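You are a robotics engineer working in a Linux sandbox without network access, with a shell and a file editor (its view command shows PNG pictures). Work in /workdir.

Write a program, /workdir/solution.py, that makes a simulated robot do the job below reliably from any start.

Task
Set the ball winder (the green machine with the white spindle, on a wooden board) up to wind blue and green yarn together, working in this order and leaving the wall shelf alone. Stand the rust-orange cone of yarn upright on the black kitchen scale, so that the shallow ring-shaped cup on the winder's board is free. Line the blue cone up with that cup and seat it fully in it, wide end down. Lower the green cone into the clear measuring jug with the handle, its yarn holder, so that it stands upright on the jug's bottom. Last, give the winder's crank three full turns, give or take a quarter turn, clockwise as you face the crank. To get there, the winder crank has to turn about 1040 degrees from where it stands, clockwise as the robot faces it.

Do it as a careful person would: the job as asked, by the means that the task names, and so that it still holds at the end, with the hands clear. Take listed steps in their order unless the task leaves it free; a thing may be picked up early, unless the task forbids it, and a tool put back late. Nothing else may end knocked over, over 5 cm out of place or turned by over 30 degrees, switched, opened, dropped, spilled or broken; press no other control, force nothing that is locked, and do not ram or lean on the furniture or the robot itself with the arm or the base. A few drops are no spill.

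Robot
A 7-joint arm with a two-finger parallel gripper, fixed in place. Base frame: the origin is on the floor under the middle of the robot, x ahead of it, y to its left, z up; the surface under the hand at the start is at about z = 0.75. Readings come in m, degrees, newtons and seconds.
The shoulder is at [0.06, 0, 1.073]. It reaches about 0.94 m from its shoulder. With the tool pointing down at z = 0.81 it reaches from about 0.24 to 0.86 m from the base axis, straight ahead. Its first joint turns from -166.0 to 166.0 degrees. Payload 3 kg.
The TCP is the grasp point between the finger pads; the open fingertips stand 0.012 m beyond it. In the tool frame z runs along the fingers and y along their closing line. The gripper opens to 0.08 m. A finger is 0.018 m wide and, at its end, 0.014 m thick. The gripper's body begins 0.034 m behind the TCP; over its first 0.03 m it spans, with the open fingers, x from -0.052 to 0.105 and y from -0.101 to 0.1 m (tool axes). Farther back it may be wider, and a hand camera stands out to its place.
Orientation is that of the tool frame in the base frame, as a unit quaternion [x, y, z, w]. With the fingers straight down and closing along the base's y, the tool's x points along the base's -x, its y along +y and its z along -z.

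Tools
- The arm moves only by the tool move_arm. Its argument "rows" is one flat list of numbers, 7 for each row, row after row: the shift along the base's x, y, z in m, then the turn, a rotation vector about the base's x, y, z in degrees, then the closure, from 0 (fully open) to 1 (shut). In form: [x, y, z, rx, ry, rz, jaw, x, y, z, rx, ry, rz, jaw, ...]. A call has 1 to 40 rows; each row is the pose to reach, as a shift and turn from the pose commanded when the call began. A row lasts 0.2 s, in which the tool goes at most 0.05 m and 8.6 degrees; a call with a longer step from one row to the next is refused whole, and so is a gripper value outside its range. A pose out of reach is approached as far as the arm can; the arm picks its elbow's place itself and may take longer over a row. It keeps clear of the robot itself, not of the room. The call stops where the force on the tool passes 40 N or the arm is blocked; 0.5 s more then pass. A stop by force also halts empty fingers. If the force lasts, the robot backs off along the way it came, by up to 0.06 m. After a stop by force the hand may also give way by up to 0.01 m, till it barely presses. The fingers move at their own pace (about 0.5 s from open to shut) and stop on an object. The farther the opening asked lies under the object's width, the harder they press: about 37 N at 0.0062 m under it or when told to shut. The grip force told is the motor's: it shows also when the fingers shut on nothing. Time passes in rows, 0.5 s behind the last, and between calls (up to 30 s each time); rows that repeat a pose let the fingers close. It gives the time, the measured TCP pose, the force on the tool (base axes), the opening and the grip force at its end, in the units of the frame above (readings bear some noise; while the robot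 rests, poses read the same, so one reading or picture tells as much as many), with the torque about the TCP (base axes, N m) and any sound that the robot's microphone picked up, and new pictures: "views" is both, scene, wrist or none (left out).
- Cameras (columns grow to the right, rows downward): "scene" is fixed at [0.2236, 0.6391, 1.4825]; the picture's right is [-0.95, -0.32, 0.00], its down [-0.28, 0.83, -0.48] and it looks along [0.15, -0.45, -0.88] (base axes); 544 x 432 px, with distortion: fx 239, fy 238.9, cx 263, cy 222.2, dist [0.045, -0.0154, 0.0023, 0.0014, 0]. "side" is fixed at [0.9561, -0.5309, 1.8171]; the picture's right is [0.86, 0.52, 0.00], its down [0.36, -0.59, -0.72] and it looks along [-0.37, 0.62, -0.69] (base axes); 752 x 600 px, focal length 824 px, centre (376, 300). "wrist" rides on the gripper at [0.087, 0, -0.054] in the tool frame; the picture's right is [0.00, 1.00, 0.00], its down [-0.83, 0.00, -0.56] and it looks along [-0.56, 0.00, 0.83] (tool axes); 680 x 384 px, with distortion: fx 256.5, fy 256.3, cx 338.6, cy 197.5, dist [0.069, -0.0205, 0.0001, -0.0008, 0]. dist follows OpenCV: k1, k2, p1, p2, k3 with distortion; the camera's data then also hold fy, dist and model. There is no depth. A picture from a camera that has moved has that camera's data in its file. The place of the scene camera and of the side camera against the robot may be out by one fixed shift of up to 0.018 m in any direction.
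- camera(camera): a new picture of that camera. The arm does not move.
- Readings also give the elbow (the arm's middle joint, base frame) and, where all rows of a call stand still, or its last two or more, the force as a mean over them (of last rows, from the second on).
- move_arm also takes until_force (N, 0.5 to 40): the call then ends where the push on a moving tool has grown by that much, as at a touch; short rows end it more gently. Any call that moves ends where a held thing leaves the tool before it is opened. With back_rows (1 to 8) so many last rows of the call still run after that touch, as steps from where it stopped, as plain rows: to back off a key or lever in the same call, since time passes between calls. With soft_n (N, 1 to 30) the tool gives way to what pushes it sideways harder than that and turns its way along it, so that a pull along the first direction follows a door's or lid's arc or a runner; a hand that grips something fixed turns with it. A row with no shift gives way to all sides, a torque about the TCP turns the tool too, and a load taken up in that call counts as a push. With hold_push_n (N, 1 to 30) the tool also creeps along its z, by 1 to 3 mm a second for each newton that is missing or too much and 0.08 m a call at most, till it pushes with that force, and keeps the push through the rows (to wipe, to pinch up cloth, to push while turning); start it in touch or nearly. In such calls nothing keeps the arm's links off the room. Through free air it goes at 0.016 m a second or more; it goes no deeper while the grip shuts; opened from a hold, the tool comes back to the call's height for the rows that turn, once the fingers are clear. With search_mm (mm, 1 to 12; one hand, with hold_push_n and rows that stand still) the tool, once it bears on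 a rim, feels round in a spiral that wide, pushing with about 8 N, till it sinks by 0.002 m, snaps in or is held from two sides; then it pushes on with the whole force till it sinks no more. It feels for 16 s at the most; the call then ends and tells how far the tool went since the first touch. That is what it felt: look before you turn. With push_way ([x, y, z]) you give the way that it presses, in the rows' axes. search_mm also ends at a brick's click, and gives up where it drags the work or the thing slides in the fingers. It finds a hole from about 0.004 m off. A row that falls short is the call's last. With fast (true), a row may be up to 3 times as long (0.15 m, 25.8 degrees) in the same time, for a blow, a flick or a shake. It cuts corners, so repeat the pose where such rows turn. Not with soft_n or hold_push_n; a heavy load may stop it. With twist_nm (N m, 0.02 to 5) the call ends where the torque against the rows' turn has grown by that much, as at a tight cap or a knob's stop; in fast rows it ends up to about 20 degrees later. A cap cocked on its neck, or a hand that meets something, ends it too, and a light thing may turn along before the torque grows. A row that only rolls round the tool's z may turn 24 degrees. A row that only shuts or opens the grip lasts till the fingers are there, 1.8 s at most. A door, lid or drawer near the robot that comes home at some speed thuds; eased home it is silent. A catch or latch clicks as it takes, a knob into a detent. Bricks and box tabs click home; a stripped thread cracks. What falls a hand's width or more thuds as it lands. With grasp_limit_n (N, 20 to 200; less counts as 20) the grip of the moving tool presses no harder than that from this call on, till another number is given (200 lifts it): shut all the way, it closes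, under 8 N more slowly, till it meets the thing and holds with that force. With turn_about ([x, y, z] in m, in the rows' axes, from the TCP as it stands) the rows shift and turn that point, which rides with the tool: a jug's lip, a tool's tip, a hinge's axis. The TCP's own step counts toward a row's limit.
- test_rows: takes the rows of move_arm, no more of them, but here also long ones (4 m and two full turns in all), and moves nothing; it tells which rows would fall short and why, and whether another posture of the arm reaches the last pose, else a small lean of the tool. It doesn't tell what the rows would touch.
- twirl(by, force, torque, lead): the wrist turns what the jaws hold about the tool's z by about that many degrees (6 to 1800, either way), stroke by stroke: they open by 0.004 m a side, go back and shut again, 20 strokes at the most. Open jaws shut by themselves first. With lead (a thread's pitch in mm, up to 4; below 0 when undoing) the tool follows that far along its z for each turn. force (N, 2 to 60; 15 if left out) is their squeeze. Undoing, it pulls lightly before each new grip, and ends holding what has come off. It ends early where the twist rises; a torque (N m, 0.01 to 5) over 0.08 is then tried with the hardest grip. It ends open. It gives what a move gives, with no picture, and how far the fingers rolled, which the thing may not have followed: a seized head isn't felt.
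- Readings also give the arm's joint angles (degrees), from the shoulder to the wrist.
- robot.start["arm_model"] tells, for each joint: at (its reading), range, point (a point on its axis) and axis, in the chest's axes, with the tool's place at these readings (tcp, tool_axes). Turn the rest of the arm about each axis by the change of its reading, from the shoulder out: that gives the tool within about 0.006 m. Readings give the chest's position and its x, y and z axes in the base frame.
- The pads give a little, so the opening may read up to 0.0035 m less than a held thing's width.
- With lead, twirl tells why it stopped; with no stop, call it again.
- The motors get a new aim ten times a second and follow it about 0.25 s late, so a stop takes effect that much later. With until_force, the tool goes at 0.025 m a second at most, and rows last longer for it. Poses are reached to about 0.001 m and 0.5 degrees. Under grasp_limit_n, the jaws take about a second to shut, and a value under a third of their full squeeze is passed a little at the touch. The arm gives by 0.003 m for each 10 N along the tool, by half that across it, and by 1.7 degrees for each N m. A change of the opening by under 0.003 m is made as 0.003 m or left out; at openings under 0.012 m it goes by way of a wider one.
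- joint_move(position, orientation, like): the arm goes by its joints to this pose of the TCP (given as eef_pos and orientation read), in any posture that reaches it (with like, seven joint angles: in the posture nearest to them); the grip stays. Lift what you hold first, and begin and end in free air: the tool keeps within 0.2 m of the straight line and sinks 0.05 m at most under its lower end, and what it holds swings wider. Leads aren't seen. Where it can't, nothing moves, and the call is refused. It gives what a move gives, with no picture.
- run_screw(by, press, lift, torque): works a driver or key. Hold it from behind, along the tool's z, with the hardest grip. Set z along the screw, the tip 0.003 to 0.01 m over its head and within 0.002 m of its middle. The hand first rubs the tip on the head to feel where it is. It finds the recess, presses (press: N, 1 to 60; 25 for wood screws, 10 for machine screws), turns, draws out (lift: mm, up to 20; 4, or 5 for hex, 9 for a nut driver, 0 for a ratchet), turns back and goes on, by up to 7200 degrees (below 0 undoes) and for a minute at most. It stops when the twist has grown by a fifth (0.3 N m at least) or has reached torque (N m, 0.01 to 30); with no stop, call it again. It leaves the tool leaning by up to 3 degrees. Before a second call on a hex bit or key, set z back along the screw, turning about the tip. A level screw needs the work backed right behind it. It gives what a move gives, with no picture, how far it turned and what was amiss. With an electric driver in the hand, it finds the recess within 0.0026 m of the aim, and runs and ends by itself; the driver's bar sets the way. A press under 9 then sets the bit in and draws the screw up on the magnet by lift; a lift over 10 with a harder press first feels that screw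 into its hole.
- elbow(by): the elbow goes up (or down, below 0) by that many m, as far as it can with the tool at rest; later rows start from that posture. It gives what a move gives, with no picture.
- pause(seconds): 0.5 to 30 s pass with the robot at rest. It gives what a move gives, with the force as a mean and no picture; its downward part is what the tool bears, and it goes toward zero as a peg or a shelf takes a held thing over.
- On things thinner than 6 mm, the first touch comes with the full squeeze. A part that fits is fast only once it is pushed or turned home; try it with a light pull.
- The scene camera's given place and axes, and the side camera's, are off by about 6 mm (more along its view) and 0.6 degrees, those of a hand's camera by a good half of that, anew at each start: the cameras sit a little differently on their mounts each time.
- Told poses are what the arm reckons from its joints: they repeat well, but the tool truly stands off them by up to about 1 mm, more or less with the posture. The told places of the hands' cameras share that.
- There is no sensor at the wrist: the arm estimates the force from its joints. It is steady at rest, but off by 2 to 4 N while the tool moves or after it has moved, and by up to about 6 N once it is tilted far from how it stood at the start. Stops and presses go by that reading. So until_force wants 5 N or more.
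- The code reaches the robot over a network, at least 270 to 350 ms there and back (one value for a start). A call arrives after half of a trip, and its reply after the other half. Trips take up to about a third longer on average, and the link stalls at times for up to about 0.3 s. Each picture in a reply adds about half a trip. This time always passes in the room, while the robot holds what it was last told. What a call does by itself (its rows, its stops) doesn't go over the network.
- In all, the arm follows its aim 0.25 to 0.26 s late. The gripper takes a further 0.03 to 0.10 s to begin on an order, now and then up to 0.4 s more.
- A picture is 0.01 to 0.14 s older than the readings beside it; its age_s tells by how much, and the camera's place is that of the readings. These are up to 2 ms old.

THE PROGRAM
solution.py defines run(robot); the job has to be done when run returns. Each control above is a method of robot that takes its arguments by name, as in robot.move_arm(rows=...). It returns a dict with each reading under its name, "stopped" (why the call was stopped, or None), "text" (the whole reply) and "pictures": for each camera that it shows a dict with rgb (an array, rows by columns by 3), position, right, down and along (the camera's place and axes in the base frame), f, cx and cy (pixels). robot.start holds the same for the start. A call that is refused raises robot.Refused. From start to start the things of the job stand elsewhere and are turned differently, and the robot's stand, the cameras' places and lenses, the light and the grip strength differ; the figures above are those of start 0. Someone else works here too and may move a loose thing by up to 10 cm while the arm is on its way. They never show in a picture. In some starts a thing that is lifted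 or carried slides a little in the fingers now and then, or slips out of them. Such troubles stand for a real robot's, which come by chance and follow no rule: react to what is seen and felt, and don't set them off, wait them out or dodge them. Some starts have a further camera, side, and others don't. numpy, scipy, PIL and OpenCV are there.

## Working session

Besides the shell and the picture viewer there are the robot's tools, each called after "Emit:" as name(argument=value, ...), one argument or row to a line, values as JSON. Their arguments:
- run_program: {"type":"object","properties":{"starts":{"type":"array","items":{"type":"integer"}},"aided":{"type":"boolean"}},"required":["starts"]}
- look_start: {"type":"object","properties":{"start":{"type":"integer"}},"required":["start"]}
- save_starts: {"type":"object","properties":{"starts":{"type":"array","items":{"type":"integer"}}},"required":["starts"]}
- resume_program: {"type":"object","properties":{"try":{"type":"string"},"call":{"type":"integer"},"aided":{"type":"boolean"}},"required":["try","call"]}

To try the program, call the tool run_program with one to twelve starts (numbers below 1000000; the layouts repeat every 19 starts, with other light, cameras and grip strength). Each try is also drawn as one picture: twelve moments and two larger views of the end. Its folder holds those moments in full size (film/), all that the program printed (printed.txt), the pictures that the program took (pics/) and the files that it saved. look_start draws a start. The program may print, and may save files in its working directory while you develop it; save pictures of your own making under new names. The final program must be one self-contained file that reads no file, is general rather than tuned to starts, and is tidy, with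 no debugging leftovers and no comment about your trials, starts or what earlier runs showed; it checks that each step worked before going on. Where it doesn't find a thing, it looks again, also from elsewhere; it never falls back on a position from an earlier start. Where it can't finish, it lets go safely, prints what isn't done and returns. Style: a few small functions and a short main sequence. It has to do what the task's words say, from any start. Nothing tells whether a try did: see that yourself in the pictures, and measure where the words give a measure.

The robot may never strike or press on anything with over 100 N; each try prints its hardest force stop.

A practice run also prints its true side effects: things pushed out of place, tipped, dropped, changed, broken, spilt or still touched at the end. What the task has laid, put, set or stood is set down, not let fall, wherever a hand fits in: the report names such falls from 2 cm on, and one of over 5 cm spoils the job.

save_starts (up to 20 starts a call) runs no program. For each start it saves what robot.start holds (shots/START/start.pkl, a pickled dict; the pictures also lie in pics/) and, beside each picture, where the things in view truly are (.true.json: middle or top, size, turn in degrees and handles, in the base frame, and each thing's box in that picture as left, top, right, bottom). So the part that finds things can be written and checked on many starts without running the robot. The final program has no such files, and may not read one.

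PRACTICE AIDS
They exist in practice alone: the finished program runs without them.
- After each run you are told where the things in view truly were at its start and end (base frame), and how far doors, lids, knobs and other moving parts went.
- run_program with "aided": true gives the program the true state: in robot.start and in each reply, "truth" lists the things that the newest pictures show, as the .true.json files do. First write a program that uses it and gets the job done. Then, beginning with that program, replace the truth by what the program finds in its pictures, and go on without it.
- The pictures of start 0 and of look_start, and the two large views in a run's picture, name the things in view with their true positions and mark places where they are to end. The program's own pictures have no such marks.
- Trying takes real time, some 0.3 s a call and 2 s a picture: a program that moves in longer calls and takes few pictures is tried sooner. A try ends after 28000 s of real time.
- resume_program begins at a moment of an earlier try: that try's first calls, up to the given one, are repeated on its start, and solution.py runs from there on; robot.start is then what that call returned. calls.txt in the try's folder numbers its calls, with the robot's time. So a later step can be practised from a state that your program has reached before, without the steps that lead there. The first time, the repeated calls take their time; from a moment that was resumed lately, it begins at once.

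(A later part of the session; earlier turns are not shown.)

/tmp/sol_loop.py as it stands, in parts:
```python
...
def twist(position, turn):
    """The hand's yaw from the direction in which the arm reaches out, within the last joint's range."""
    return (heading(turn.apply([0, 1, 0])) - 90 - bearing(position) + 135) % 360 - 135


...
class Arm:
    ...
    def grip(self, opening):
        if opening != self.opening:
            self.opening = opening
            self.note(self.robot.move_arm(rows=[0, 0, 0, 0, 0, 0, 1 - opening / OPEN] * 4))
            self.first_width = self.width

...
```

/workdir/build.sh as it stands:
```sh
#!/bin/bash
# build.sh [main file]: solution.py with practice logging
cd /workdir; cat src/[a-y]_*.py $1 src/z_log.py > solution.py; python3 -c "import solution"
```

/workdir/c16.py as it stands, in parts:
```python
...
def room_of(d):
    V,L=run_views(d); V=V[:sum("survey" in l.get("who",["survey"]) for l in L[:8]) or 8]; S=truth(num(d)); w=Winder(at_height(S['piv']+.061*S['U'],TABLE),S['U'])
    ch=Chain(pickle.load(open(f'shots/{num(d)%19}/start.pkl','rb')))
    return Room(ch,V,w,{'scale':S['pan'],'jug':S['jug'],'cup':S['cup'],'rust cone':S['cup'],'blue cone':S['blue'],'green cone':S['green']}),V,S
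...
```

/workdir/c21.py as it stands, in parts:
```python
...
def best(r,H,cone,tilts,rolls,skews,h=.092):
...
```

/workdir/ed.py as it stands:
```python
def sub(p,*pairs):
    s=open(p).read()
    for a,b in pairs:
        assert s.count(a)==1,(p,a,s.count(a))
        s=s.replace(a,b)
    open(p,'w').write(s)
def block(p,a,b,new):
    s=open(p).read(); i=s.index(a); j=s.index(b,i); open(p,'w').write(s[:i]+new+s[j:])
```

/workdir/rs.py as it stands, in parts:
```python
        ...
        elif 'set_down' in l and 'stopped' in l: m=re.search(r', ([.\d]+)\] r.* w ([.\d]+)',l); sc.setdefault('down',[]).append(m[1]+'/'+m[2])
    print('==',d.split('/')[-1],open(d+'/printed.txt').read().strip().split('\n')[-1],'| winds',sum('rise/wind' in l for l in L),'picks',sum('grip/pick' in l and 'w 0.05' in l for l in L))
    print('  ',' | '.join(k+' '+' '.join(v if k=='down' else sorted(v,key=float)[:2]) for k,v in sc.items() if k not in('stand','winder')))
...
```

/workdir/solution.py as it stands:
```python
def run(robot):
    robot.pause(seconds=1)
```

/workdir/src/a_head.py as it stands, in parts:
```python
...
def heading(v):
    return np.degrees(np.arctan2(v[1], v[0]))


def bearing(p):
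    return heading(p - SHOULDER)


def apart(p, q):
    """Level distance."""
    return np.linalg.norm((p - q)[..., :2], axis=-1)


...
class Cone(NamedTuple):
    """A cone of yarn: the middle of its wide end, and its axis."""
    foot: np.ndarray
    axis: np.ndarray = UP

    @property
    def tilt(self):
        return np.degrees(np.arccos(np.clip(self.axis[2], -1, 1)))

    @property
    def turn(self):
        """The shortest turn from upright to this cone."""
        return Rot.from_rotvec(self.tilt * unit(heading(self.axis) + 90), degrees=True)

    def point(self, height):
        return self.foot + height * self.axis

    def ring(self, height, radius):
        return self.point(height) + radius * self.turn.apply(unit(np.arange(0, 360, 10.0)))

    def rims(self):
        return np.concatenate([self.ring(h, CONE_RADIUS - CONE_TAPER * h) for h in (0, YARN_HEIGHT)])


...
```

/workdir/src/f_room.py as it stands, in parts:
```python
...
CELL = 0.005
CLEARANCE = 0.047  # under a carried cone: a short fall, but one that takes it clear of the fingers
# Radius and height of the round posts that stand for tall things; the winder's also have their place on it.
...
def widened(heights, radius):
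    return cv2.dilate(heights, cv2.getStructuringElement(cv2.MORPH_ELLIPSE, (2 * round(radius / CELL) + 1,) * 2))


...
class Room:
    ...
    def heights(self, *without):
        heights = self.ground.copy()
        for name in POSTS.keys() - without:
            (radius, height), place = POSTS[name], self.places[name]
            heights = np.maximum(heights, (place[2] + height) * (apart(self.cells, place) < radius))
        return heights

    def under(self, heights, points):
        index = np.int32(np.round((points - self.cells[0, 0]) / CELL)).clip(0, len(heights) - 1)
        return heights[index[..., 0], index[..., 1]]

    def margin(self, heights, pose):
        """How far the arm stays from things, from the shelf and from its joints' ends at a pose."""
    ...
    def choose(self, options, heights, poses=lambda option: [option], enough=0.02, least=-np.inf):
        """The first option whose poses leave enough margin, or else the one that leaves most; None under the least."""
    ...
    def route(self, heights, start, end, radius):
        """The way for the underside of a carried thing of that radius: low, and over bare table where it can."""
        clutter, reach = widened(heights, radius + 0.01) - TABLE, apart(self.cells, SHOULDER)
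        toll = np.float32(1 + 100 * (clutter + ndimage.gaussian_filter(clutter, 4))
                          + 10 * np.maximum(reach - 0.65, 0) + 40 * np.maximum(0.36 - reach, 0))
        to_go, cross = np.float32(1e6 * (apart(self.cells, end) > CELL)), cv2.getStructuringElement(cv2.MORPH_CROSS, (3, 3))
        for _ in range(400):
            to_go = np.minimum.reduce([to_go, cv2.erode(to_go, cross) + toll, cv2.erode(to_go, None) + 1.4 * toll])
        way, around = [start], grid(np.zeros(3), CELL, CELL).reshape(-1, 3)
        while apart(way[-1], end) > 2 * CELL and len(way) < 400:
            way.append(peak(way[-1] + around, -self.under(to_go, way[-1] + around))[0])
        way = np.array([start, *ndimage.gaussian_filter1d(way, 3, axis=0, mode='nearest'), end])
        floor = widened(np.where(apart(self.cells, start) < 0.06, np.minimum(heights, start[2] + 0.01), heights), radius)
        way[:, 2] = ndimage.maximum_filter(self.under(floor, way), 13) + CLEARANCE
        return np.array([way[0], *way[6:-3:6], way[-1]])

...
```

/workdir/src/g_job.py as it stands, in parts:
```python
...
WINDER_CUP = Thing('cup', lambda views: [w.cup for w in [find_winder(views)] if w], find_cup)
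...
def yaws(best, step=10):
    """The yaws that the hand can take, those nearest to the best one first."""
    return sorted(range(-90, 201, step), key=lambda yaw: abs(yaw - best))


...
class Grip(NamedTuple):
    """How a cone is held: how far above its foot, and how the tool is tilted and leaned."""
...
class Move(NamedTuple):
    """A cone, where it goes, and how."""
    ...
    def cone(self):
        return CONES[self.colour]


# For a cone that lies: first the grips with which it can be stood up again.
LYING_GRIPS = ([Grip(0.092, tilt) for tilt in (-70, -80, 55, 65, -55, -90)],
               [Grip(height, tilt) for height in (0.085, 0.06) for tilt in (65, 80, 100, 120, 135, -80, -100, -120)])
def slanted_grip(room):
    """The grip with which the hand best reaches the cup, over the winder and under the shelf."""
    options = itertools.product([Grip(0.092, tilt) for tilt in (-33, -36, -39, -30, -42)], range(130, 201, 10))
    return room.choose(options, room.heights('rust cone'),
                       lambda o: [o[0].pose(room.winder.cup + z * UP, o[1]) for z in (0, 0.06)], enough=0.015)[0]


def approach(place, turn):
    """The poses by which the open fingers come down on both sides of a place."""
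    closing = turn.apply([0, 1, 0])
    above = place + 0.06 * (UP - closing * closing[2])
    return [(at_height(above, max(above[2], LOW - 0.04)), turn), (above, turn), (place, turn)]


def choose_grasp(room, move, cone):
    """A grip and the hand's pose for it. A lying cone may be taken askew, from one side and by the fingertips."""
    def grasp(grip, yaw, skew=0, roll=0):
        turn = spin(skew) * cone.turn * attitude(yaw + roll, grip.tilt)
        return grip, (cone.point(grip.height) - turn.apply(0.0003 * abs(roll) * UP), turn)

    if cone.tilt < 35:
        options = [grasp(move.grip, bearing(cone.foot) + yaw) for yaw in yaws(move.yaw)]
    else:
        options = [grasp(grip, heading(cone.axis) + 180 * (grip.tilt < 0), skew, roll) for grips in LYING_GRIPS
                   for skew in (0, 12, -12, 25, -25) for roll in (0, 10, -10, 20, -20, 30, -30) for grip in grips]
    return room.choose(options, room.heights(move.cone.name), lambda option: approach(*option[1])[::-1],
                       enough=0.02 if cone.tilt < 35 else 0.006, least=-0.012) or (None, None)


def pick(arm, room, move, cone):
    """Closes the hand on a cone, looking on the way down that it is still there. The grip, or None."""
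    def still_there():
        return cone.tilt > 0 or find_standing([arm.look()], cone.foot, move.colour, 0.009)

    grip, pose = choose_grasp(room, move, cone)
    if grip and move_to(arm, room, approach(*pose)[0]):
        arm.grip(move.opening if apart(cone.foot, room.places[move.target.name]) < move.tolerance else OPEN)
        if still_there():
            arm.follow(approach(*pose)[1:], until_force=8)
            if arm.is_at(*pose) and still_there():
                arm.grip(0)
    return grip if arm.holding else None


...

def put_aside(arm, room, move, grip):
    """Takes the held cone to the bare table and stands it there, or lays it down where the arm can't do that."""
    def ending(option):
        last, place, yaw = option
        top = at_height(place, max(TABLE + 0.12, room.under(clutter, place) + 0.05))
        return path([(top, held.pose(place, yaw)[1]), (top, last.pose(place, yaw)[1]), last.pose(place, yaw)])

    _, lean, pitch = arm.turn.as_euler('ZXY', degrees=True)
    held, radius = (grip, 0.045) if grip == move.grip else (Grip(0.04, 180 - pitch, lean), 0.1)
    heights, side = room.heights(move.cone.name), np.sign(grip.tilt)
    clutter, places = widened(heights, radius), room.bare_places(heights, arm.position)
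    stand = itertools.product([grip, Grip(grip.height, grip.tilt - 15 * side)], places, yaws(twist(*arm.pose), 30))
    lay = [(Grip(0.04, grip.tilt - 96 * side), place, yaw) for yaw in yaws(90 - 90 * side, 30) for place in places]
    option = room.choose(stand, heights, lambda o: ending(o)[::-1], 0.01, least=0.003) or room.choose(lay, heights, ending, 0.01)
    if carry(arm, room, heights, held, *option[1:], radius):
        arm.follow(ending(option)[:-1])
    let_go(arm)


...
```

```bash
cd /workdir && python3 - <<'E'
from ed import *
sub('src/f_room.py',("CLEARANCE = 0.047","CLEARANCE = 0.045"),
("""        floor = widened(np.where(apart(self.cells, start) < 0.06, np.minimum(heights, start[2] + 0.01), heights), radius)
        way[:, 2] = ndimage.maximum_filter(self.under(floor, way), 13) + CLEARANCE
""","""        floor = np.where(apart(self.cells, start) < 0.06, np.minimum(heights, start[2]), heights)
        floor = np.where(floor < end[2] + 0.012, np.minimum(floor, end[2]), floor)
        way[:, 2] = ndimage.maximum_filter(self.under(widened(floor, radius), way), 13) + CLEARANCE
"""))
block('src/g_job.py',"    if cone.tilt < 35:\n        options","def pick(",'''    def best(options, enough, least):
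        return room.choose(options, room.heights(move.cone.name), lambda o: approach(*o[1])[::-1], enough, least)

    if cone.lies:
        return best([grasp(grip, heading(cone.axis) + 180 * (grip.tilt < 0), skew, roll) for grips in LYING_GRIPS
                     for skew in (0, 12, -12, 25, -25) for roll in (0, 10, -10, 20, -20, 30, -30) for grip in grips],
                    0.006, -0.012) or (None, None)
    usual, *others = ([grasp(grip, bearing(cone.foot) + yaw) for yaw in yaws(move.yaw)] for grip in [move.grip, *SPARE_GRIPS])
    return best(usual, 0.02, -0.004) or best(sum(others, usual), 0.01, -0.012) or (None, None)


''')
sub('src/g_job.py',("# For a cone that lies:","# For a cone that stands where its own grip can't get at it.\nSPARE_GRIPS = [Grip(0.092, tilt) for tilt in (-15, -50, -65)]\n# For a cone that lies:"),
("def put_aside(arm, room, move, grip):","def put_aside(arm, room, move, grip, lying):"),
("(grip, 0.045) if grip == move.grip else (Grip(0.04, 180 - pitch, lean), 0.1)","(Grip(0.04, 180 - pitch, lean), 0.1) if lying else (grip, 0.045)"),
("put_aside(arm, room, move, grip)\n        if","put_aside(arm, room, move, grip, cone.lies)\n        if"))
sub('src/a_head.py',("    @property\n    def turn(self):","    @property\n    def lies(self):\n        return self.tilt > 35\n\n    @property\n    def turn(self):"))
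sub('rs.py',("'rise/wind'","'pick/wind'"))
E
cat c16.py; cat > c40.py <<'E'
from c16 import *
room,_,S=room_of('022_start17'); g=slanted_grip(room); print(g)
m=Move('rust',WINDER_CUP,.04,g)
for p in ([.231,.893,.768],[.25,.92,.768],[.2,.93,.768]):
    c=Cone(np.array(p)); gr,pose=choose_grasp(room,m,c); print(gr, pose and [round(room.margin(room.heights('rust cone'),q)*1000) for q in approach(*pose)], pose and twist(*pose))
E
python3 c40.py
```

```text
from dev import *
import dev
dev.DEBUG=lambda *a:None
def room_of(d):
    V,L=run_views(d); V=V[:sum("survey" in l.get("who",["survey"]) for l in L[:8]) or 8]; S=truth(num(d)); w=Winder(at_height(S['piv']+.061*S['U'],TABLE),S['U'])
    ch=Chain(pickle.load(open(f'shots/{num(d)%19}/start.pkl','rb')))
    return Room(ch,V,w,{'scale':S['pan'],'jug':S['jug'],'cup':S['cup'],'rust cone':S['cup'],'blue cone':S['blue'],'green cone':S['green']}),V,S
class Fake:
    slid=0
    def __init__(s,p,t): s.position,s.turn=p,t; s.pose=(p,t)
    def follow(s,poses,**k): s.poses=poses; return True
def draw(d):
    room,V,S=room_of(d); c=.0025
    Q=S['piv']+np.arange(.33,-.4,-c)[:,None,None]*S['U']+np.arange(.7,-.35,-c)[None,:,None]*S['V']; Q[...,2]=TABLE
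    im=np.uint8(np.nan_to_num(np.nanmedian([np.dstack([v.sample(v.rgb[...,i],Q) for i in(2,1,0)]) for v in V],0)))
    H=room.under(room.heights(),Q); k=np.clip((H-TABLE)/.1,0,1)[...,None]*.7; im=np.uint8(im*(1-k)+k*np.array([255,0,255]))
    px=lambda p:(int((.7-(p-S['piv'])@S['V'])/c),int((.33-(p-S['piv'])@S['U'])/c))
    for m in (Move('rust', SCALE, 0.04, slanted_grip(room)),Move('blue', WINDER_CUP, 0.011, slanted_grip(room)),Move('green', MEASURING_JUG, 0.014, Grip(0.101, 0), 0, 0.055, 0.012)):
        cone=Cone(room.places[m.cone.name]); g,(p,t)=choose_grasp(room,m,cone); a=Fake(p,t); t0=time.time()
        mg=room.margin(room.heights(m.cone.name),(p,t)); carry(a,room,m,0)
        hs=room.heights(m.cone.name); ms=[room.margin(hs,q) for q in a.poses]
        print(d[-7:],m.colour,f'ti{g.tilt} pick m{mg*1000:.0f} tw{twist(p,t):.0f}->{twist(*a.poses[-1]):.0f} min m{min(ms)*1000:.0f} {time.time()-t0:.1f}s z',*[int((q[0][2]-g.height-TABLE)*100) for q in a.poses])
        for q in a.poses:
            z=q[0][2]-g.height-TABLE; cv2.circle(im,px(q[0]),4,(0,255,0) if z<.06 else (0,255,255) if z<.09 else (0,0,255),-1)
        room.places[m.cone.name]=room.places[m.target.name]
    return im
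if __name__=='__main__': mont([draw(d) for d in sys.argv[1:]],'v/a.png',3)
Grip(height=0.092, tilt=-33, lean=0)
Grip(height=0.092, tilt=-50, lean=0) [6, 6, 5] 180.0
None None None
None None None
```

```bash
cd /workdir && ./build.sh
```

```text
(no output)
```

Emit:
run_program(
  starts=[1,9,15,16,17,18],
  aided=true,
)

```text
start 1: the program ran to its end; ended at 469 s after 212 calls; force stops 1, the hardest at 40 N; side effects: none; picture: runs/026_start1/film.png
truly, at the start (base frame, m): cone of yarn middle [0.357, -0.824, 0.825], turned -135.0 degrees; kitchen scale pan top [0.628, -0.303, 0.768], turned -135.0 degrees; cone of yarn middle [0.091, -0.494, 0.809], turned -35.0 degrees; cone cup of the ball winder top [0.357, -0.824, 0.766], turned -135.0 degrees; cone of yarn middle [0.114, -0.285, 0.809], turned 128.0 degrees; dye jug top [0.365, -0.12, 0.754], turned 91.0 degrees; winder crank middle [0.161, -0.654, 0.83], turned to 40.0 degrees (shut 0.0, open 360.0); measuring jug middle [0.365, -0.106, 0.822], turned 91.0 degrees; index card middle [0.414, -0.385, 0.75], turned -135.0 degrees; kitchen scale tare button middle [0.515, -0.268, 0.769], slid to -0.0 (shut 0.0, open 0.002); counter key middle [0.235, -0.543, 0.807], slid to -0.0 (shut 0.0, open 0.005); ink pad middle [0.523, -0.481, 0.758], turned -135.0 degrees; number wheel middle [0.248, -0.525, 0.777], turned to -0.0 degrees (shut 0.0, open 360.0); kitchen scale middle [0.615, -0.29, 0.759], turned -135.0 degrees; row counter middle [0.247, -0.53, 0.775], turned -135.0 degrees; cone of yarn middle [0.692, -0.508, 1.289], turned -135.0 degrees
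truly, at the end (base frame, m): cone of yarn middle [0.628, -0.304, 0.827], turned -103.0 degrees; kitchen scale pan top [0.628, -0.303, 0.768], turned -135.0 degrees; cone of yarn middle [0.357, -0.823, 0.825], turned 45.0 degrees; cone cup of the ball winder top [0.357, -0.824, 0.766], turned -135.0 degrees; cone of yarn middle [0.363, -0.119, 0.813], turned -161.0 degrees; dye jug top [0.365, -0.12, 0.754], turned 91.0 degrees; winder crank middle [0.166, -0.648, 0.835], turned to 1101.3 degrees (shut 0.0, open 360.0); winder spindle middle [0.251, -0.718, 0.838], turned to 5506.3 degrees (shut 0.0, open 360.0); counter key middle [0.235, -0.543, 0.807], slid to -0.0 (shut 0.0, open 0.005); lap loom middle [0.106, -0.898, 0.767], turned -135.0 degrees; row counter middle [0.247, -0.53, 0.775], turned -135.0 degrees; number wheel middle [0.248, -0.525, 0.777], turned to -0.0 degrees (shut 0.0, open 360.0); yellow weft row middle [0.115, -0.907, 0.781], slid to 0.06 (shut 0.0, open 0.09); weaving comb middle [0.368, -0.636, 0.755], turned -135.0 degrees; stirring stick middle [0.398, -0.684, 1.235], turned -135.0 degrees; folded calico middle [-0.146, -0.958, 0.755], its own corners [[-0.125, -0.848, 0.753], [-0.254, -0.974, 0.754], [-0.251, -0.98, 0.759], [-0.125, -0.851, 0.759]], 54% lying open
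truly, parts that move: winder crank turns from 0 (shut) to 360 (open) degrees: 40 at the start, 40 to 1101.3 on the way, 1101.3 at the end; kitchen scale tare button slides from 0 (shut) to 2 (open) mm: -0 at the start, -0 to -0 on the way, -0 at the end; counter key slides from 0 (shut) to 5 (open) mm: -0 at the start, -0 to -0 on the way, -0 at the end; number wheel turns from 0 (shut) to 360 (open) degrees: -0 at the start, -0 to -0 on the way, -0 at the end; carder feed roller turns from 0 (shut) to 360 (open) degrees: 0 at the start, 0 to 0 on the way, 0 at the end; mister trigger turns from 0 (shut) to 20 (open) degrees: -0 at the start, -0 to -0 on the way, -0 at the end; winder spindle turns from 0 (shut) to 360 (open) degrees: 200 at the start, 200 to 5506.3 on the way, 5506.3 at the end; button box lid turns from 0 (shut) to 100 (open) degrees: -0 at the start, -0 to -0 on the way, -0 at the end
done: rust cone onto the scale
done: blue cone into the cup
done: green cone into the jug
done: three turns of the crank
calls 212 pics 50 clock 468.1 cpu 36

start 9: the program ran to its end; ended at 387 s after 173 calls; force stops 1, the hardest at 40 N; side effects: none; picture: runs/026_start9/film.png
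truly, at the start (base frame, m): cone of yarn middle [0.859, 0.393, 0.825], turned -45.0 degrees; kitchen scale pan top [0.338, 0.663, 0.768], turned -45.0 degrees; cone of yarn middle [0.544, -0.054, 0.809], turned 127.0 degrees; cone cup of the ball winder top [0.859, 0.393, 0.766], turned -45.0 degrees; cone of yarn middle [0.461, 0.113, 0.809], turned -83.0 degrees; dye jug top [0.314, 0.28, 0.754], turned 169.0 degrees; winder crank middle [0.689, 0.196, 0.83], turned to 40.0 degrees (shut 0.0, open 360.0); kitchen scale tare button middle [0.303, 0.551, 0.769], slid to -0.0 (shut 0.0, open 0.002); measuring jug middle [0.299, 0.283, 0.822], turned 169.0 degrees; kitchen scale middle [0.325, 0.651, 0.759], turned -45.0 degrees; index card middle [0.421, 0.449, 0.75], turned -45.0 degrees; sponge middle [0.021, 0.502, 0.766]; ink pad middle [0.516, 0.559, 0.758], turned -45.0 degrees; wire drum brush middle [-0.032, 0.682, 0.761], turned -45.0 degrees; cone of yarn middle [0.543, 0.727, 1.289], turned -45.0 degrees
truly, at the end (base frame, m): cone of yarn middle [0.339, 0.663, 0.827], turned -64.0 degrees; kitchen scale pan top [0.338, 0.663, 0.768], turned -45.0 degrees; cone of yarn middle [0.857, 0.393, 0.825], turned -99.0 degrees; cone cup of the ball winder top [0.859, 0.393, 0.766], turned -45.0 degrees; cone of yarn middle [0.314, 0.279, 0.813], turned 49.0 degrees; dye jug top [0.314, 0.28, 0.754], turned 169.0 degrees; winder crank middle [0.682, 0.203, 0.836], turned to 1097.9 degrees (shut 0.0, open 360.0); winder spindle middle [0.753, 0.287, 0.838], turned to 5489.3 degrees (shut 0.0, open 360.0); counter key middle [0.578, 0.27, 0.807], slid to -0.0 (shut 0.0, open 0.005); lap loom middle [0.933, 0.142, 0.767], turned -45.0 degrees; row counter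 middle [0.566, 0.283, 0.775], turned -45.0 degrees; number wheel middle [0.56, 0.283, 0.777], turned to -0.0 degrees (shut 0.0, open 360.0); yellow weft row middle [0.942, 0.151, 0.781], slid to 0.06 (shut 0.0, open 0.09); weaving comb middle [0.672, 0.403, 0.755], turned -45.0 degrees; stirring stick middle [0.719, 0.433, 1.235], turned -45.0 degrees; folded calico middle [0.993, -0.11, 0.755], its own corners [[0.883, -0.09, 0.753], [1.009, -0.218, 0.754], [1.015, -0.215, 0.759], [0.887, -0.089, 0.759]], 54% lying open
truly, parts that move: winder crank turns from 0 (shut) to 360 (open) degrees: 40 at the start, 40 to 1097.9 on the way, 1097.9 at the end; kitchen scale tare button slides from 0 (shut) to 2 (open) mm: -0 at the start, -0 to -0 on the way, -0 at the end; counter key slides from 0 (shut) to 5 (open) mm: -0 at the start, -0 to -0 on the way, -0 at the end; mister trigger turns from 0 (shut) to 20 (open) degrees: -0 at the start, -0 to -0 on the way, -0 at the end; number wheel turns from 0 (shut) to 360 (open) degrees: -0 at the start, -0 to -0 on the way, -0 at the end; winder spindle turns from 0 (shut) to 360 (open) degrees: 200 at the start, 200 to 5489.3 on the way, 5489.3 at the end; carder feed roller turns from 0 (shut) to 360 (open) degrees: 0 at the start, 0 to 0 on the way, 0 at the end; yellow weft row slides from 0 (shut) to 90 (open) mm: 60 at the start, 60 to 60 on the way, 60 at the end
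done: rust cone onto the scale
done: blue cone into the cup
done: green cone into the jug
done: three turns of the crank
calls 173 pics 38 clock 386.1 cpu 29

start 15: the program ran to its end; ended at 392 s after 168 calls; force stops 0; side effects: none; picture: runs/026_start15/film.png
truly, at the start (base frame, m): cone of yarn middle [0.859, 0.392, 0.825], turned -45.0 degrees; kitchen scale pan top [0.338, 0.663, 0.768], turned -45.0 degrees; cone of yarn middle [0.645, 0.127, 0.809], turned 31.0 degrees; cone cup of the ball winder top [0.859, 0.392, 0.766], turned -45.0 degrees; cone of yarn middle [0.369, 0.264, 0.809], turned -146.0 degrees; dye jug top [0.187, 0.39, 0.754], turned -8.0 degrees; winder crank middle [0.689, 0.196, 0.83], turned to 40.0 degrees (shut 0.0, open 360.0); measuring jug middle [0.201, 0.388, 0.822], turned -8.0 degrees; kitchen scale tare button middle [0.303, 0.551, 0.769], slid to -0.0 (shut 0.0, open 0.002); kitchen scale middle [0.325, 0.651, 0.759], turned -45.0 degrees; index card middle [0.421, 0.449, 0.75], turned -45.0 degrees; glass storage jar middle [0.636, 0.636, 1.312], turned -45.0 degrees; sponge middle [0.021, 0.502, 0.766]
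truly, at the end (base frame, m): cone of yarn middle [0.341, 0.663, 0.827], turned -64.0 degrees; kitchen scale pan top [0.338, 0.663, 0.768], turned -45.0 degrees; cone of yarn middle [0.859, 0.393, 0.825], turned -35.0 degrees; cone cup of the ball winder top [0.859, 0.392, 0.766], turned -45.0 degrees; cone of yarn middle [0.187, 0.39, 0.813], turned -123.0 degrees; dye jug top [0.187, 0.391, 0.754], turned -8.0 degrees; winder crank middle [0.68, 0.205, 0.837], turned to 1092.3 degrees (shut 0.0, open 360.0); winder spindle middle [0.753, 0.286, 0.838], turned to 5461.7 degrees (shut 0.0, open 360.0); counter key middle [0.578, 0.27, 0.807], slid to -0.0 (shut 0.0, open 0.005); lap loom middle [0.933, 0.141, 0.767], turned -45.0 degrees; row counter middle [0.566, 0.283, 0.775], turned -45.0 degrees; number wheel middle [0.56, 0.283, 0.777], turned to -0.0 degrees (shut 0.0, open 360.0); yellow weft row middle [0.942, 0.15, 0.781], slid to 0.06 (shut 0.0, open 0.09); weaving comb middle [0.672, 0.403, 0.755], turned -45.0 degrees; stirring stick middle [0.719, 0.433, 1.235], turned -45.0 degrees; folded calico middle [0.993, -0.11, 0.755], its own corners [[0.883, -0.09, 0.753], [1.009, -0.219, 0.754], [1.015, -0.216, 0.759], [0.887, -0.089, 0.759]], 54% lying open
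truly, parts that move: winder crank turns from 0 (shut) to 360 (open) degrees: 40 at the start, 40 to 1092.3 on the way, 1092.3 at the end; kitchen scale tare button slides from 0 (shut) to 2 (open) mm: -0 at the start, -0 to -0 on the way, -0 at the end; counter key slides from 0 (shut) to 5 (open) mm: -0 at the start, -0 to -0 on the way, -0 at the end; mister trigger turns from 0 (shut) to 20 (open) degrees: -0 at the start, -0 to -0 on the way, -0 at the end; number wheel turns from 0 (shut) to 360 (open) degrees: -0 at the start, -0 to -0 on the way, -0 at the end; winder spindle turns from 0 (shut) to 360 (open) degrees: 200 at the start, 200 to 5461.7 on the way, 5461.7 at the end; carder feed roller turns from 0 (shut) to 360 (open) degrees: 0 at the start, 0 to 0 on the way, 0 at the end; yellow weft row slides from 0 (shut) to 90 (open) mm: 60 at the start, 60 to 60 on the way, 60 at the end
done: rust cone onto the scale
done: blue cone into the cup
done: green cone into the jug
done: three turns of the crank
calls 168 pics 38 clock 391.1 cpu 28

start 16: the program ran to its end; ended at 482 s after 220 calls; force stops 0; side effects: none; picture: runs/026_start16/film.png
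truly, at the start (base frame, m): cone of yarn middle [0.835, -0.38, 0.825], turned -90.0 degrees; kitchen scale pan top [0.658, 0.18, 0.768], turned -90.0 degrees; cone of yarn middle [0.345, -0.429, 0.809], turned 161.0 degrees; cone cup of the ball winder top [0.835, -0.38, 0.766], turned -90.0 degrees; cone of yarn middle [0.436, -0.309, 0.809], turned 141.0 degrees; dye jug top [0.325, 0.127, 0.754], turned 11.0 degrees; winder crank middle [0.576, -0.399, 0.83], turned to 40.0 degrees (shut 0.0, open 360.0); counter key middle [0.55, -0.268, 0.807], slid to -0.0 (shut 0.0, open 0.005); stirring stick middle [0.765, -0.253, 1.235], turned -90.0 degrees; number wheel middle [0.546, -0.246, 0.777], turned to -0.0 degrees (shut 0.0, open 360.0); row counter middle [0.55, -0.25, 0.775], turned -90.0 degrees; measuring jug middle [0.339, 0.13, 0.822], turned 11.0 degrees; index card middle [0.565, -0.03, 0.75], turned -90.0 degrees; kitchen scale tare button middle [0.554, 0.125, 0.769], slid to -0.0 (shut 0.0, open 0.002); glass storage jar middle [0.85, -0.05, 1.312], turned -90.0 degrees
truly, at the end (base frame, m): cone of yarn middle [0.656, 0.179, 0.827], turned -69.0 degrees; kitchen scale pan top [0.658, 0.18, 0.768], turned -90.0 degrees; cone of yarn middle [0.835, -0.38, 0.825], turned -112.0 degrees; cone cup of the ball winder top [0.835, -0.38, 0.766], turned -90.0 degrees; cone of yarn middle [0.325, 0.127, 0.813], turned 84.0 degrees; dye jug top [0.326, 0.127, 0.754], turned 11.0 degrees; winder crank middle [0.576, -0.39, 0.836], turned to 1098.8 degrees (shut 0.0, open 360.0); winder spindle middle [0.685, -0.38, 0.838], turned to 5494.0 degrees (shut 0.0, open 360.0); counter key middle [0.55, -0.268, 0.807], slid to -0.0 (shut 0.0, open 0.005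); lap loom middle [0.71, -0.61, 0.767], turned -90.0 degrees; row counter middle [0.55, -0.25, 0.775], turned -90.0 degrees; number wheel middle [0.546, -0.246, 0.777], turned to -0.0 degrees (shut 0.0, open 360.0); yellow weft row middle [0.722, -0.61, 0.781], slid to 0.06 (shut 0.0, open 0.09); weaving comb middle [0.71, -0.24, 0.755], turned -90.0 degrees; stirring stick middle [0.765, -0.253, 1.235], turned -90.0 degrees; rubber stamp middle [0.77, -0.14, 0.789], turned -90.0 degrees
truly, parts that move: winder crank turns from 0 (shut) to 360 (open) degrees: 40 at the start, 40 to 1098.8 on the way, 1098.8 at the end; counter key slides from 0 (shut) to 5 (open) mm: -0 at the start, -0 to -0 on the way, -0 at the end; number wheel turns from 0 (shut) to 360 (open) degrees: -0 at the start, -0 to -0 on the way, -0 at the end; kitchen scale tare button slides from 0 (shut) to 2 (open) mm: -0 at the start, -0 to -0 on the way, -0 at the end; carder feed roller turns from 0 (shut) to 360 (open) degrees: 0 at the start, 0 to 0 on the way, 0 at the end; mister trigger turns from 0 (shut) to 20 (open) degrees: -0 at the start, -0 to -0 on the way, -0 at the end; winder spindle turns from 0 (shut) to 360 (open) degrees: 200 at the start, 200 to 5494 on the way, 5494 at the end; button box lid turns from 0 (shut) to 100 (open) degrees: -0 at the start, -0 to -0 on the way, -0 at the end
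done: rust cone onto the scale
done: blue cone into the cup
done: green cone into the jug
done: three turns of the crank
calls 220 pics 51 clock 481.4 cpu 45

start 17: the program ran to its end; ended at 386 s after 163 calls; force stops 0; side effects: none; picture: runs/026_start17/film.png
truly, at the start (base frame, m): cone of yarn middle [0.717, 0.605, 0.825], turned -45.0 degrees; kitchen scale pan top [0.196, 0.875, 0.768], turned -45.0 degrees; cone of yarn middle [0.218, 0.39, 0.809], turned 8.0 degrees; cone cup of the ball winder top [0.717, 0.605, 0.766], turned -45.0 degrees; cone of yarn middle [0.292, 0.518, 0.809], turned -88.0 degrees; dye jug top [0.089, 0.539, 0.754], turned 34.0 degrees; winder crank middle [0.548, 0.408, 0.83], turned to 40.0 degrees (shut 0.0, open 360.0); measuring jug middle [0.101, 0.547, 0.822], turned 34.0 degrees
truly, at the end (base frame, m): cone of yarn middle [0.195, 0.876, 0.827], turned -26.0 degrees; kitchen scale pan top [0.196, 0.875, 0.768], turned -45.0 degrees; cone of yarn middle [0.715, 0.605, 0.825], turned -148.0 degrees; cone cup of the ball winder top [0.717, 0.605, 0.766], turned -45.0 degrees; cone of yarn middle [0.09, 0.54, 0.813], turned -77.0 degrees; dye jug top [0.088, 0.539, 0.754], turned 34.0 degrees; winder crank middle [0.54, 0.416, 0.836], turned to 1095.1 degrees (shut 0.0, open 360.0); winder spindle middle [0.611, 0.499, 0.838], turned to 5475.3 degrees (shut 0.0, open 360.0); counter key middle [0.437, 0.482, 0.807], slid to -0.0 (shut 0.0, open 0.005); lap loom middle [0.792, 0.354, 0.767], turned -45.0 degrees; row counter middle [0.424, 0.495, 0.775], turned -45.0 degrees; number wheel middle [0.418, 0.495, 0.777], turned to -0.0 degrees (shut 0.0, open 360.0); yellow weft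 row middle [0.801, 0.363, 0.781], slid to 0.06 (shut 0.0, open 0.09); weaving comb middle [0.53, 0.615, 0.755], turned -45.0 degrees; stirring stick middle [0.578, 0.645, 1.235], turned -45.0 degrees; rubber stamp middle [0.502, 0.729, 0.789], turned -45.0 degrees
truly, parts that move: winder crank turns from 0 (shut) to 360 (open) degrees: 40 at the start, 40 to 1095.1 on the way, 1095.1 at the end; counter key slides from 0 (shut) to 5 (open) mm: -0 at the start, -0 to -0 on the way, -0 at the end; kitchen scale tare button slides from 0 (shut) to 2 (open) mm: -0 at the start, -0 to -0 on the way, -0 at the end; number wheel turns from 0 (shut) to 360 (open) degrees: -0 at the start, -0 to -0 on the way, -0 at the end; winder spindle turns from 0 (shut) to 360 (open) degrees: 200 at the start, 200 to 5475.3 on the way, 5475.3 at the end; yellow weft row slides from 0 (shut) to 90 (open) mm: 60 at the start, 60 to 60 on the way, 60 at the end; carder feed roller turns from 0 (shut) to 360 (open) degrees: 0 at the start, 0 to 0 on the way, 0 at the end
done: rust cone onto the scale
done: blue cone into the cup
done: green cone into the jug
done: three turns of the crank
calls 163 pics 37 clock 384.9 cpu 26

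start 18: the program ran to its end; ended at 434 s after 206 calls; force stops 1, the hardest at 40 N; side effects: none; picture: runs/026_start18/film.png
truly, at the start (base frame, m): cone of yarn middle [0.788, 0.463, 0.825], turned -45.0 degrees; kitchen scale pan top [0.267, 0.734, 0.768], turned -45.0 degrees; cone of yarn middle [0.542, 0.245, 0.809], turned 74.0 degrees; cone cup of the ball winder top [0.788, 0.463, 0.766], turned -45.0 degrees; cone of yarn middle [0.401, 0.391, 0.809], turned -154.0 degrees; dye jug top [0.224, 0.356, 0.754], turned -145.0 degrees; winder crank middle [0.619, 0.267, 0.83], turned to 40.0 degrees (shut 0.0, open 360.0); measuring jug middle [0.212, 0.347, 0.822], turned -145.0 degrees; kitchen scale tare button middle [0.233, 0.622, 0.769], slid to -0.0 (shut 0.0, open 0.002); sponge middle [-0.049, 0.573, 0.766]; index card middle [0.35, 0.52, 0.75], turned -45.0 degrees; kitchen scale middle [0.255, 0.721, 0.759], turned -45.0 degrees
truly, at the end (base frame, m): cone of yarn middle [0.268, 0.734, 0.827], turned -63.0 degrees; kitchen scale pan top [0.267, 0.734, 0.768], turned -45.0 degrees; cone of yarn middle [0.787, 0.463, 0.825], turned -101.0 degrees; cone cup of the ball winder top [0.788, 0.463, 0.766], turned -45.0 degrees; cone of yarn middle [0.225, 0.357, 0.813], turned -161.0 degrees; winder crank middle [0.612, 0.274, 0.836], turned to 1097.9 degrees (shut 0.0, open 360.0); winder spindle middle [0.682, 0.357, 0.838], turned to 5489.6 degrees (shut 0.0, open 360.0); counter key middle [0.508, 0.341, 0.807], slid to -0.0 (shut 0.0, open 0.005); lap loom middle [0.863, 0.212, 0.767], turned -45.0 degrees; row counter middle [0.495, 0.354, 0.775], turned -45.0 degrees; number wheel middle [0.489,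 0.354, 0.777], turned to -0.0 degrees (shut 0.0, open 360.0); yellow weft row middle [0.872, 0.221, 0.781], slid to 0.06 (shut 0.0, open 0.09); stirring stick middle [0.649, 0.504, 1.235], turned -45.0 degrees; weaving comb middle [0.601, 0.474, 0.755], turned -45.0 degrees; tape measure middle [0.806, 0.452, 1.263], turned -45.0 degrees; rubber stamp middle [0.573, 0.587, 0.789], turned -45.0 degrees
truly, parts that move: winder crank turns from 0 (shut) to 360 (open) degrees: 40 at the start, 40 to 1097.9 on the way, 1097.9 at the end; kitchen scale tare button slides from 0 (shut) to 2 (open) mm: -0 at the start, -0 to -0 on the way, -0 at the end; counter key slides from 0 (shut) to 5 (open) mm: -0 at the start, -0 to -0 on the way, -0 at the end; number wheel turns from 0 (shut) to 360 (open) degrees: -0 at the start, -0 to -0 on the way, -0 at the end; winder spindle turns from 0 (shut) to 360 (open) degrees: 200 at the start, 200 to 5489.6 on the way, 5489.6 at the end; mister trigger turns from 0 (shut) to 20 (open) degrees: -0 at the start, -0 to -0 on the way, -0 at the end; button box lid turns from 0 (shut) to 100 (open) degrees: -0 at the start, -0 to -0 on the way, -0 at the end; yellow weft row slides from 0 (shut) to 90 (open) mm: 60 at the start, 60 to 60 on the way, 60 at the end
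done: rust cone onto the scale
done: blue cone into the cup
done: green cone into the jug
done: three turns of the crank
calls 206 pics 51 clock 433.4 cpu 33
```

```bash
cd /workdir; python3 rs.py 026
```

```text
== 026_start1 calls 212 pics 50 clock 468.1 cpu 36 | winds 0 picks 4
   pan 0.44 0.77 | jug 0.28 0.31 | margin 4.0 4.0 | lean 0.26 0.39 | down 0.86/0.0535 0.858/0.0535 0.861/0.0504 | cup 0.64 0.7 | knob 0.38 0.45
   77 t168 23 carry/deliver [0.229,-0.385,0.887] r0.42 tw124 ti-36 w 0.0 F [3.2,0.4,0.8] STOP 6: LOST is now the me 
== 026_start15 calls 168 pics 38 clock 391.1 cpu 28 | winds 0 picks 3
   pan 0.43 0.79 | jug 0.22 0.26 | margin -1000.0 -1000.0 | lean 0.26 0.6 | down 0.863/0.0527 0.859/0.0537 0.861/0.0503 | cup 0.63 0.68 | knob 0.56 0.76
   9 joint_move REFUSED it found no way there; nothing moved
   10 t15 7 swing/sweep/overview [-0.093,0.264,1.15] r0.30 tw-0 ti-8 w 0.0799 F [0.0,1.8,-0.5]  out of reach,approached as far as the arm 
== 026_start16 calls 220 pics 51 clock 481.4 cpu 45 | winds 0 picks 5
   pan 0.49 0.79 | jug 0.32 0.32 | margin 2.21 4.0 | lean 0.18 0.43 | down 0.864/0.0528 0.865/0.0522 0.861/0.0508 | cup 0.62 0.67 | knob 0.54 0.78
   62 t133 28 carry/deliver [0.349,-0.238,0.887] r0.37 tw126 ti-33 w 0.0 F [0.1,-0.6,-0.5] STOP 8: LOST is now the me 
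   87 t185 38 carry/deliver [0.325,-0.323,0.887] r0.42 tw-42 ti-33 w 0.0 F [-0.1,-1.6,-0.5] STOP 4: LOST is now the me 
== 026_start17 calls 163 pics 37 clock 384.9 cpu 26 | winds 0 picks 3
   pan 0.43 0.8 | jug 0.23 0.24 | margin -0.05 4.0 | lean 0.41 0.42 | down 0.86/0.054 0.859/0.0533 0.861/0.0502 | cup 0.61 0.7 | knob 0.47 0.57
   8 joint_move REFUSED it found no way there; nothing moved
   9 t13 7 swing/sweep/overview [-0.087,0.267,1.15] r0.31 tw-0 ti-8 w 0.08 F [1.1,0.2,-1.3]  out of reach,approached as far as the arm can
== 026_start18 calls 206 pics 51 clock 433.4 cpu 33 | winds 0 picks 4
   pan 0.41 0.81 | jug 0.19 0.32 | margin -1000.0 -1000.0 | lean 0.26 0.33 | down 0.861/0.0536 0.858/0.054 0.861/0.0508 | cup 0.6 0.69 | knob 0.64 0.67
   7 joint_move REFUSED it found no way there; nothing moved
   10 joint_move REFUSED it found no way there; nothing moved
   11 t14 7 swing/sweep/overview [-0.089,0.277,1.15] r0.31 tw0 ti-8 w 0.0799 F [0.8,0.9,1.9]  out of reach,approached as far as the arm ca
   12 joint_move REFUSED it found no way there; nothing moved
   109 t219 15 carry/deliver [0.401,0.405,0.909] r0.53 tw-5 ti0 w 0.0 F [-3.1,0.2,0.5] STOP 5: LOST is now the me 
== 026_start9 calls 173 pics 38 clock 386.1 cpu 29 | winds 0 picks 3
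   pan 0.44 0.78 | jug 0.28 0.35 | margin -1000.0 -1000.0 | lean 0.12 0.41 | down 0.86/0.0534 0.87/0.0506 0.861/0.0511 | cup 0.64 0.71 | knob 0.41 0.82
   9 joint_move REFUSED it found no way there; nothing moved
   10 t14 7 swing/sweep/overview [-0.087,0.268,1.15] r0.31 tw0 ti-8 w 0.08 F [0.5,1.5,0.0]  out of reach,approached as far as the arm can:
```

```bash
cd /workdir && grep "stopped" runs/026_start{1,9,18}/log.txt | cut -c1-330; head -3 runs/026_start1/calls.txt | cut -c1-300; grep -n -i "40 N\|force" runs/026_start1/calls.txt | cut -c1-100 | head; grep -B1 -A3 "margin -1000" runs/026_start9/log.txt | cut -c1-200 | head -40
```

```text
runs/026_start1/log.txt:40 t93 move_ 4 set_down/deliver/move_cone [0.628, -0.304, 0.86] r0.64 tw130 ti-36 w 0.0535 F [2.9, 1.5, 1.3] q [-34, 30, 8, 114, -72, 33, -67] stopped in row 3: the force on the tool changed by as much as was asked; the com 
runs/026_start1/log.txt:77 t168 move_ 23 carry/deliver/move_cone [0.229, -0.385, 0.887] r0.42 tw124 ti-36 w 0.0 F [3.2, 0.4, 0.8] q [-68, -1, 6, 154, -77, 32, -50] stopped in row 6: the held thing left the tool; the commanded pose is now the me 
runs/026_start1/log.txt:103 t223 move_ 4 set_down/deliver/move_cone [0.357, -0.825, 0.858] r0.88 tw140 ti-36 w 0.0535 F [1.2, 1.2, 1.1] q [-70, 73, 7, 41, -44, 45, -113] stopped in row 3: the force on the tool changed by as much as was asked; the com 
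runs/026_start1/log.txt:135 t298 move_ 8 set_down/deliver/move_cone [0.365, -0.121, 0.861] r0.33 tw-20 ti0 w 0.0504 F [0.8, -1.1, 1.2] q [3, -11, -28, 169, -14, 21, 30] stopped in row 7: the force on the tool passed its limit at 40 N (the readings a 
runs/026_start9/log.txt:35 t78 move_ 4 set_down/deliver/move_cone [0.339, 0.663, 0.86] r0.72 tw130 ti-33 w 0.0534 F [1.3, -2.5, -0.1] q [97, 44, -31, 101, -19, 23, -104] stopped in row 3: the force on the tool changed by as much as was asked; the com 
runs/026_start9/log.txt:65 t144 move_ 4 set_down/deliver/move_cone [0.858, 0.393, 0.87] r0.89 tw190 ti-33 w 0.0506 F [0.7, 0.4, 1.5] q [8, 78, 41, 44, -45, 36, -178] stopped in row 3: the force on the tool changed by as much as was asked; the com 
runs/026_start9/log.txt:97 t217 move_ 8 set_down/deliver/move_cone [0.313, 0.28, 0.861] r0.38 tw-60 ti0 w 0.0511 F [-0.9, 0.8, 0.3] q [-20, -8, 72, 160, 18, 23, 47] stopped in row 7: the force on the tool passed its limit at 40 N (the readings a 
runs/026_start18/log.txt:37 t81 move_ 4 set_down/deliver/move_cone [0.268, 0.733, 0.861] r0.76 tw130 ti-33 w 0.0536 F [-0.4, -0.6, 0.2] q [99, 49, -28, 90, -16, 28, -107] stopped in row 3: the force on the tool changed by as much as was asked; the com 
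runs/026_start18/log.txt:67 t144 move_ 4 set_down/deliver/move_cone [0.788, 0.463, 0.858] r0.86 tw190 ti-33 w 0.054 F [-2.2, -0.2, 1.4] q [10, 70, 37, 60, -45, 27, -172] stopped in row 3: the force on the tool changed by as much as was asked; the com 
runs/026_start18/log.txt:109 t219 move_ 15 carry/deliver/move_cone [0.401, 0.405, 0.909] r0.53 tw-5 ti0 w 0.0 F [-3.1, 0.2, 0.5] q [48, 11, 2, 132, -1, 38, 5] stopped in row 5: the held thing left the tool; the commanded pose is now the me 
runs/026_start18/log.txt:132 t267 move_ 8 set_down/deliver/move_cone [0.225, 0.356, 0.861] r0.39 tw-20 ti0 w 0.0508 F [-1.3, 1.3, -1.2] q [52, -1, 13, 158, 0, 22, 21] stopped in row 7: the force on the tool passed its limit at 40 N (the readings a 
1 2.6 s joint_move
2 5.5 s joint_move
3 5.8 s camera
        . margin 13.71
        . margin -1000.0
        . margin 4.0
        . margin 4.0
26 t52 move_ 8 withdraw/move_to/pick [0.56, 0.33, 1.041] r0.60 tw180 ti-34 w 0.08 F [0.9, -0.5, -0.9] q [28, 1, 5, 136, -2, 9, -178]  
--
        . margin 4.0
        . margin -1000.0
        . margin -1000.0
68 t153 move_ 13 withdraw/move_to/look_down [0.598, 0.265, 1.04] r0.60 tw190 ti-33 w 0.0798 F [2.7, 0.5, -2.1] q [-60, 18, 84, 133, -34, 15, -167]  
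69 t157 joint 0 swing/move_to/look_down [0.598, 0.265, 1.04] r0.60 tw180 ti-34 w 0.0798 F [1.5, -1.1, -2.1] q [18, 1, 8, 136, 0, 9, -180]  
70 t160 move_ 12 move_to/look_down/seek [0.82, 0.375, 0.949] r0.85 tw180 ti-34 w 0.0798 F [0.1, -0.9, -1.4] q [22, 50, 6, 74, -8, 22, -175]  
```

```bash
cd /workdir && grep -v "^ " runs/026_start18/log.txt | head -22 | cut -c1-260; grep -h "REFUSED" -A1 runs/02[06]*/log.txt | grep -v "REFUSED\|^--\|^ " | cut -c1-150
```

```text
1 t3 joint 0 swing/sweep/overview [0.375, 0.058, 1.15] r0.32 tw0 ti-8 w 0.0799 F [-2.0, 1.9, 0.2] q [10, -38, 0, 141, 0, 85, 0]  
2 PIC 0 sweep overview survey
3 t5 joint 0 swing/sweep/overview [0.284, 0.229, 1.15] r0.32 tw-0 ti-8 w 0.0799 F [-1.9, -1.7, 1.4] q [44, -38, 1, 141, 1, 85, 0]  
4 PIC 1 sweep overview survey
5 t8 joint 0 swing/sweep/overview [0.112, 0.316, 1.15] r0.32 tw-0 ti-8 w 0.0799 F [0.6, 0.8, 0.7] q [82, -38, -1, 141, -1, 85, 1]  
6 PIC 2 sweep overview survey
7 joint_move REFUSED it found no way there; nothing moved
8 t12 move_ 7 swing/sweep/overview [-0.078, 0.289, 1.15] r0.32 tw0 ti-8 w 0.0799 F [-1.2, 0.0, 1.8] q [163, -49, -35, 140, -22, 92, 26]  
9 PIC 3 sweep overview survey
10 joint_move REFUSED it found no way there; nothing moved
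11 t14 move_ 7 swing/sweep/overview [-0.089, 0.277, 1.15] r0.31 tw0 ti-8 w 0.0799 F [0.8, 0.9, 1.9] q [163, -49, -33, 141, -21, 91, 24]  out of reach, approached as far as the arm can: row 1 (row 1: the arm would meet the robot's body; short by 0.016 m and 3.0
12 joint_move REFUSED it found no way there; nothing moved
13 t18 move_ 9 swing/sweep/survey [-0.073, 0.393, 1.137] r0.41 tw55 ti8 w 0.0799 F [-2.7, -0.6, 0.9] q [143, -38, -30, 143, -20, 61, -39]  
14 t21 joint 0 swing/sweep/survey [0.032, 0.498, 1.107] r0.50 tw120 ti-13 w 0.0799 F [-3.1, 0.2, 0.7] q [103, -22, -10, 146, -6, 26, -113]  
15 t23 joint 0 swing/sweep/survey [0.207, 0.53, 1.07] r0.55 tw180 ti-45 w 0.0799 F [-4.5, 2.3, -0.8] q [76, -9, -3, 149, -6, -6, -175]  
16 PIC 4 sweep survey
17 t25 joint 0 swing/sweep/survey [0.395, 0.436, 1.07] r0.55 tw180 ti-45 w 0.0799 F [-3.0, -0.8, -1.7] q [54, -9, -2, 149, 1, -5, -181]  
18 PIC 5 sweep survey
19 t27 joint 0 swing/sweep/survey [0.534, 0.277, 1.07] r0.55 tw180 ti-45 w 0.0799 F [-2.9, 1.6, 0.5] q [32, -9, -2, 149, -6, -6, -175]  
20 PIC 6 sweep survey
21 t40 joint 0 swing/move_to/look_down [0.226, 0.577, 1.04] r0.60 tw180 ti-22 w 0.0799 F [-1.3, 1.1, -0.2] q [59, 2, 15, 128, -1, 27, -179]  
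22 t43 move_ 7 move_to/look_down/seek [0.268, 0.73, 1.01] r0.76 tw180 ti-22 w 0.0799 F [-2.3, 0.2, -0.2] q [64, 31, 12, 92, -10, 36, -174]  
10 t14 move_ 7 swing/travel/sweep [-0.043, 0.303, 1.15] r0.32 tw-0 ti-8 w 0.0799 F [-0.5, 0.0, 1.0] q [106, -38, 2, 141, 1, 85, -2]  
10 t14 move_ 7 swing/travel/sweep [-0.088, 0.268, 1.15] r0.31 tw0 ti-8 w 0.08 F [0.5, 1.2, 0.9] q [161, -49, -30, 142, -20, 91, 23]  out of reach, app
12 t15 move_ 5 swing/travel/sweep [-0.089, 0.267, 1.15] r0.31 tw0 ti-8 w 0.08 F [1.0, 1.1, 0.4] q [161, -49, -30, 142, -20, 91, 23]  out of reach, app
10 t15 move_ 7 swing/sweep/overview [-0.093, 0.264, 1.15] r0.30 tw-0 ti-8 w 0.0799 F [0.0, 1.8, -0.5] q [164, -51, -32, 142, -21, 91, 25]  out of reac
9 t13 move_ 7 swing/sweep/overview [-0.087, 0.267, 1.15] r0.31 tw-0 ti-8 w 0.08 F [1.1, 0.2, -1.3] q [161, -50, -30, 142, -20, 91, 23]  out of reach, 
8 t12 move_ 7 swing/sweep/overview [-0.078, 0.289, 1.15] r0.32 tw0 ti-8 w 0.0799 F [-1.2, 0.0, 1.8] q [163, -49, -35, 140, -22, 92, 26]  
11 t14 move_ 7 swing/sweep/overview [-0.089, 0.277, 1.15] r0.31 tw0 ti-8 w 0.0799 F [0.8, 0.9, 1.9] q [163, -49, -33, 141, -21, 91, 24]  out of reach,
13 t18 move_ 9 swing/sweep/survey [-0.073, 0.393, 1.137] r0.41 tw55 ti8 w 0.0799 F [-2.7, -0.6, 0.9] q [143, -38, -30, 143, -20, 61, -39]  
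10 t14 move_ 7 swing/sweep/overview [-0.087, 0.268, 1.15] r0.31 tw0 ti-8 w 0.08 F [0.5, 1.5, 0.0] q [160, -49, -30, 142, -20, 91, 23]  out of reach, a
```

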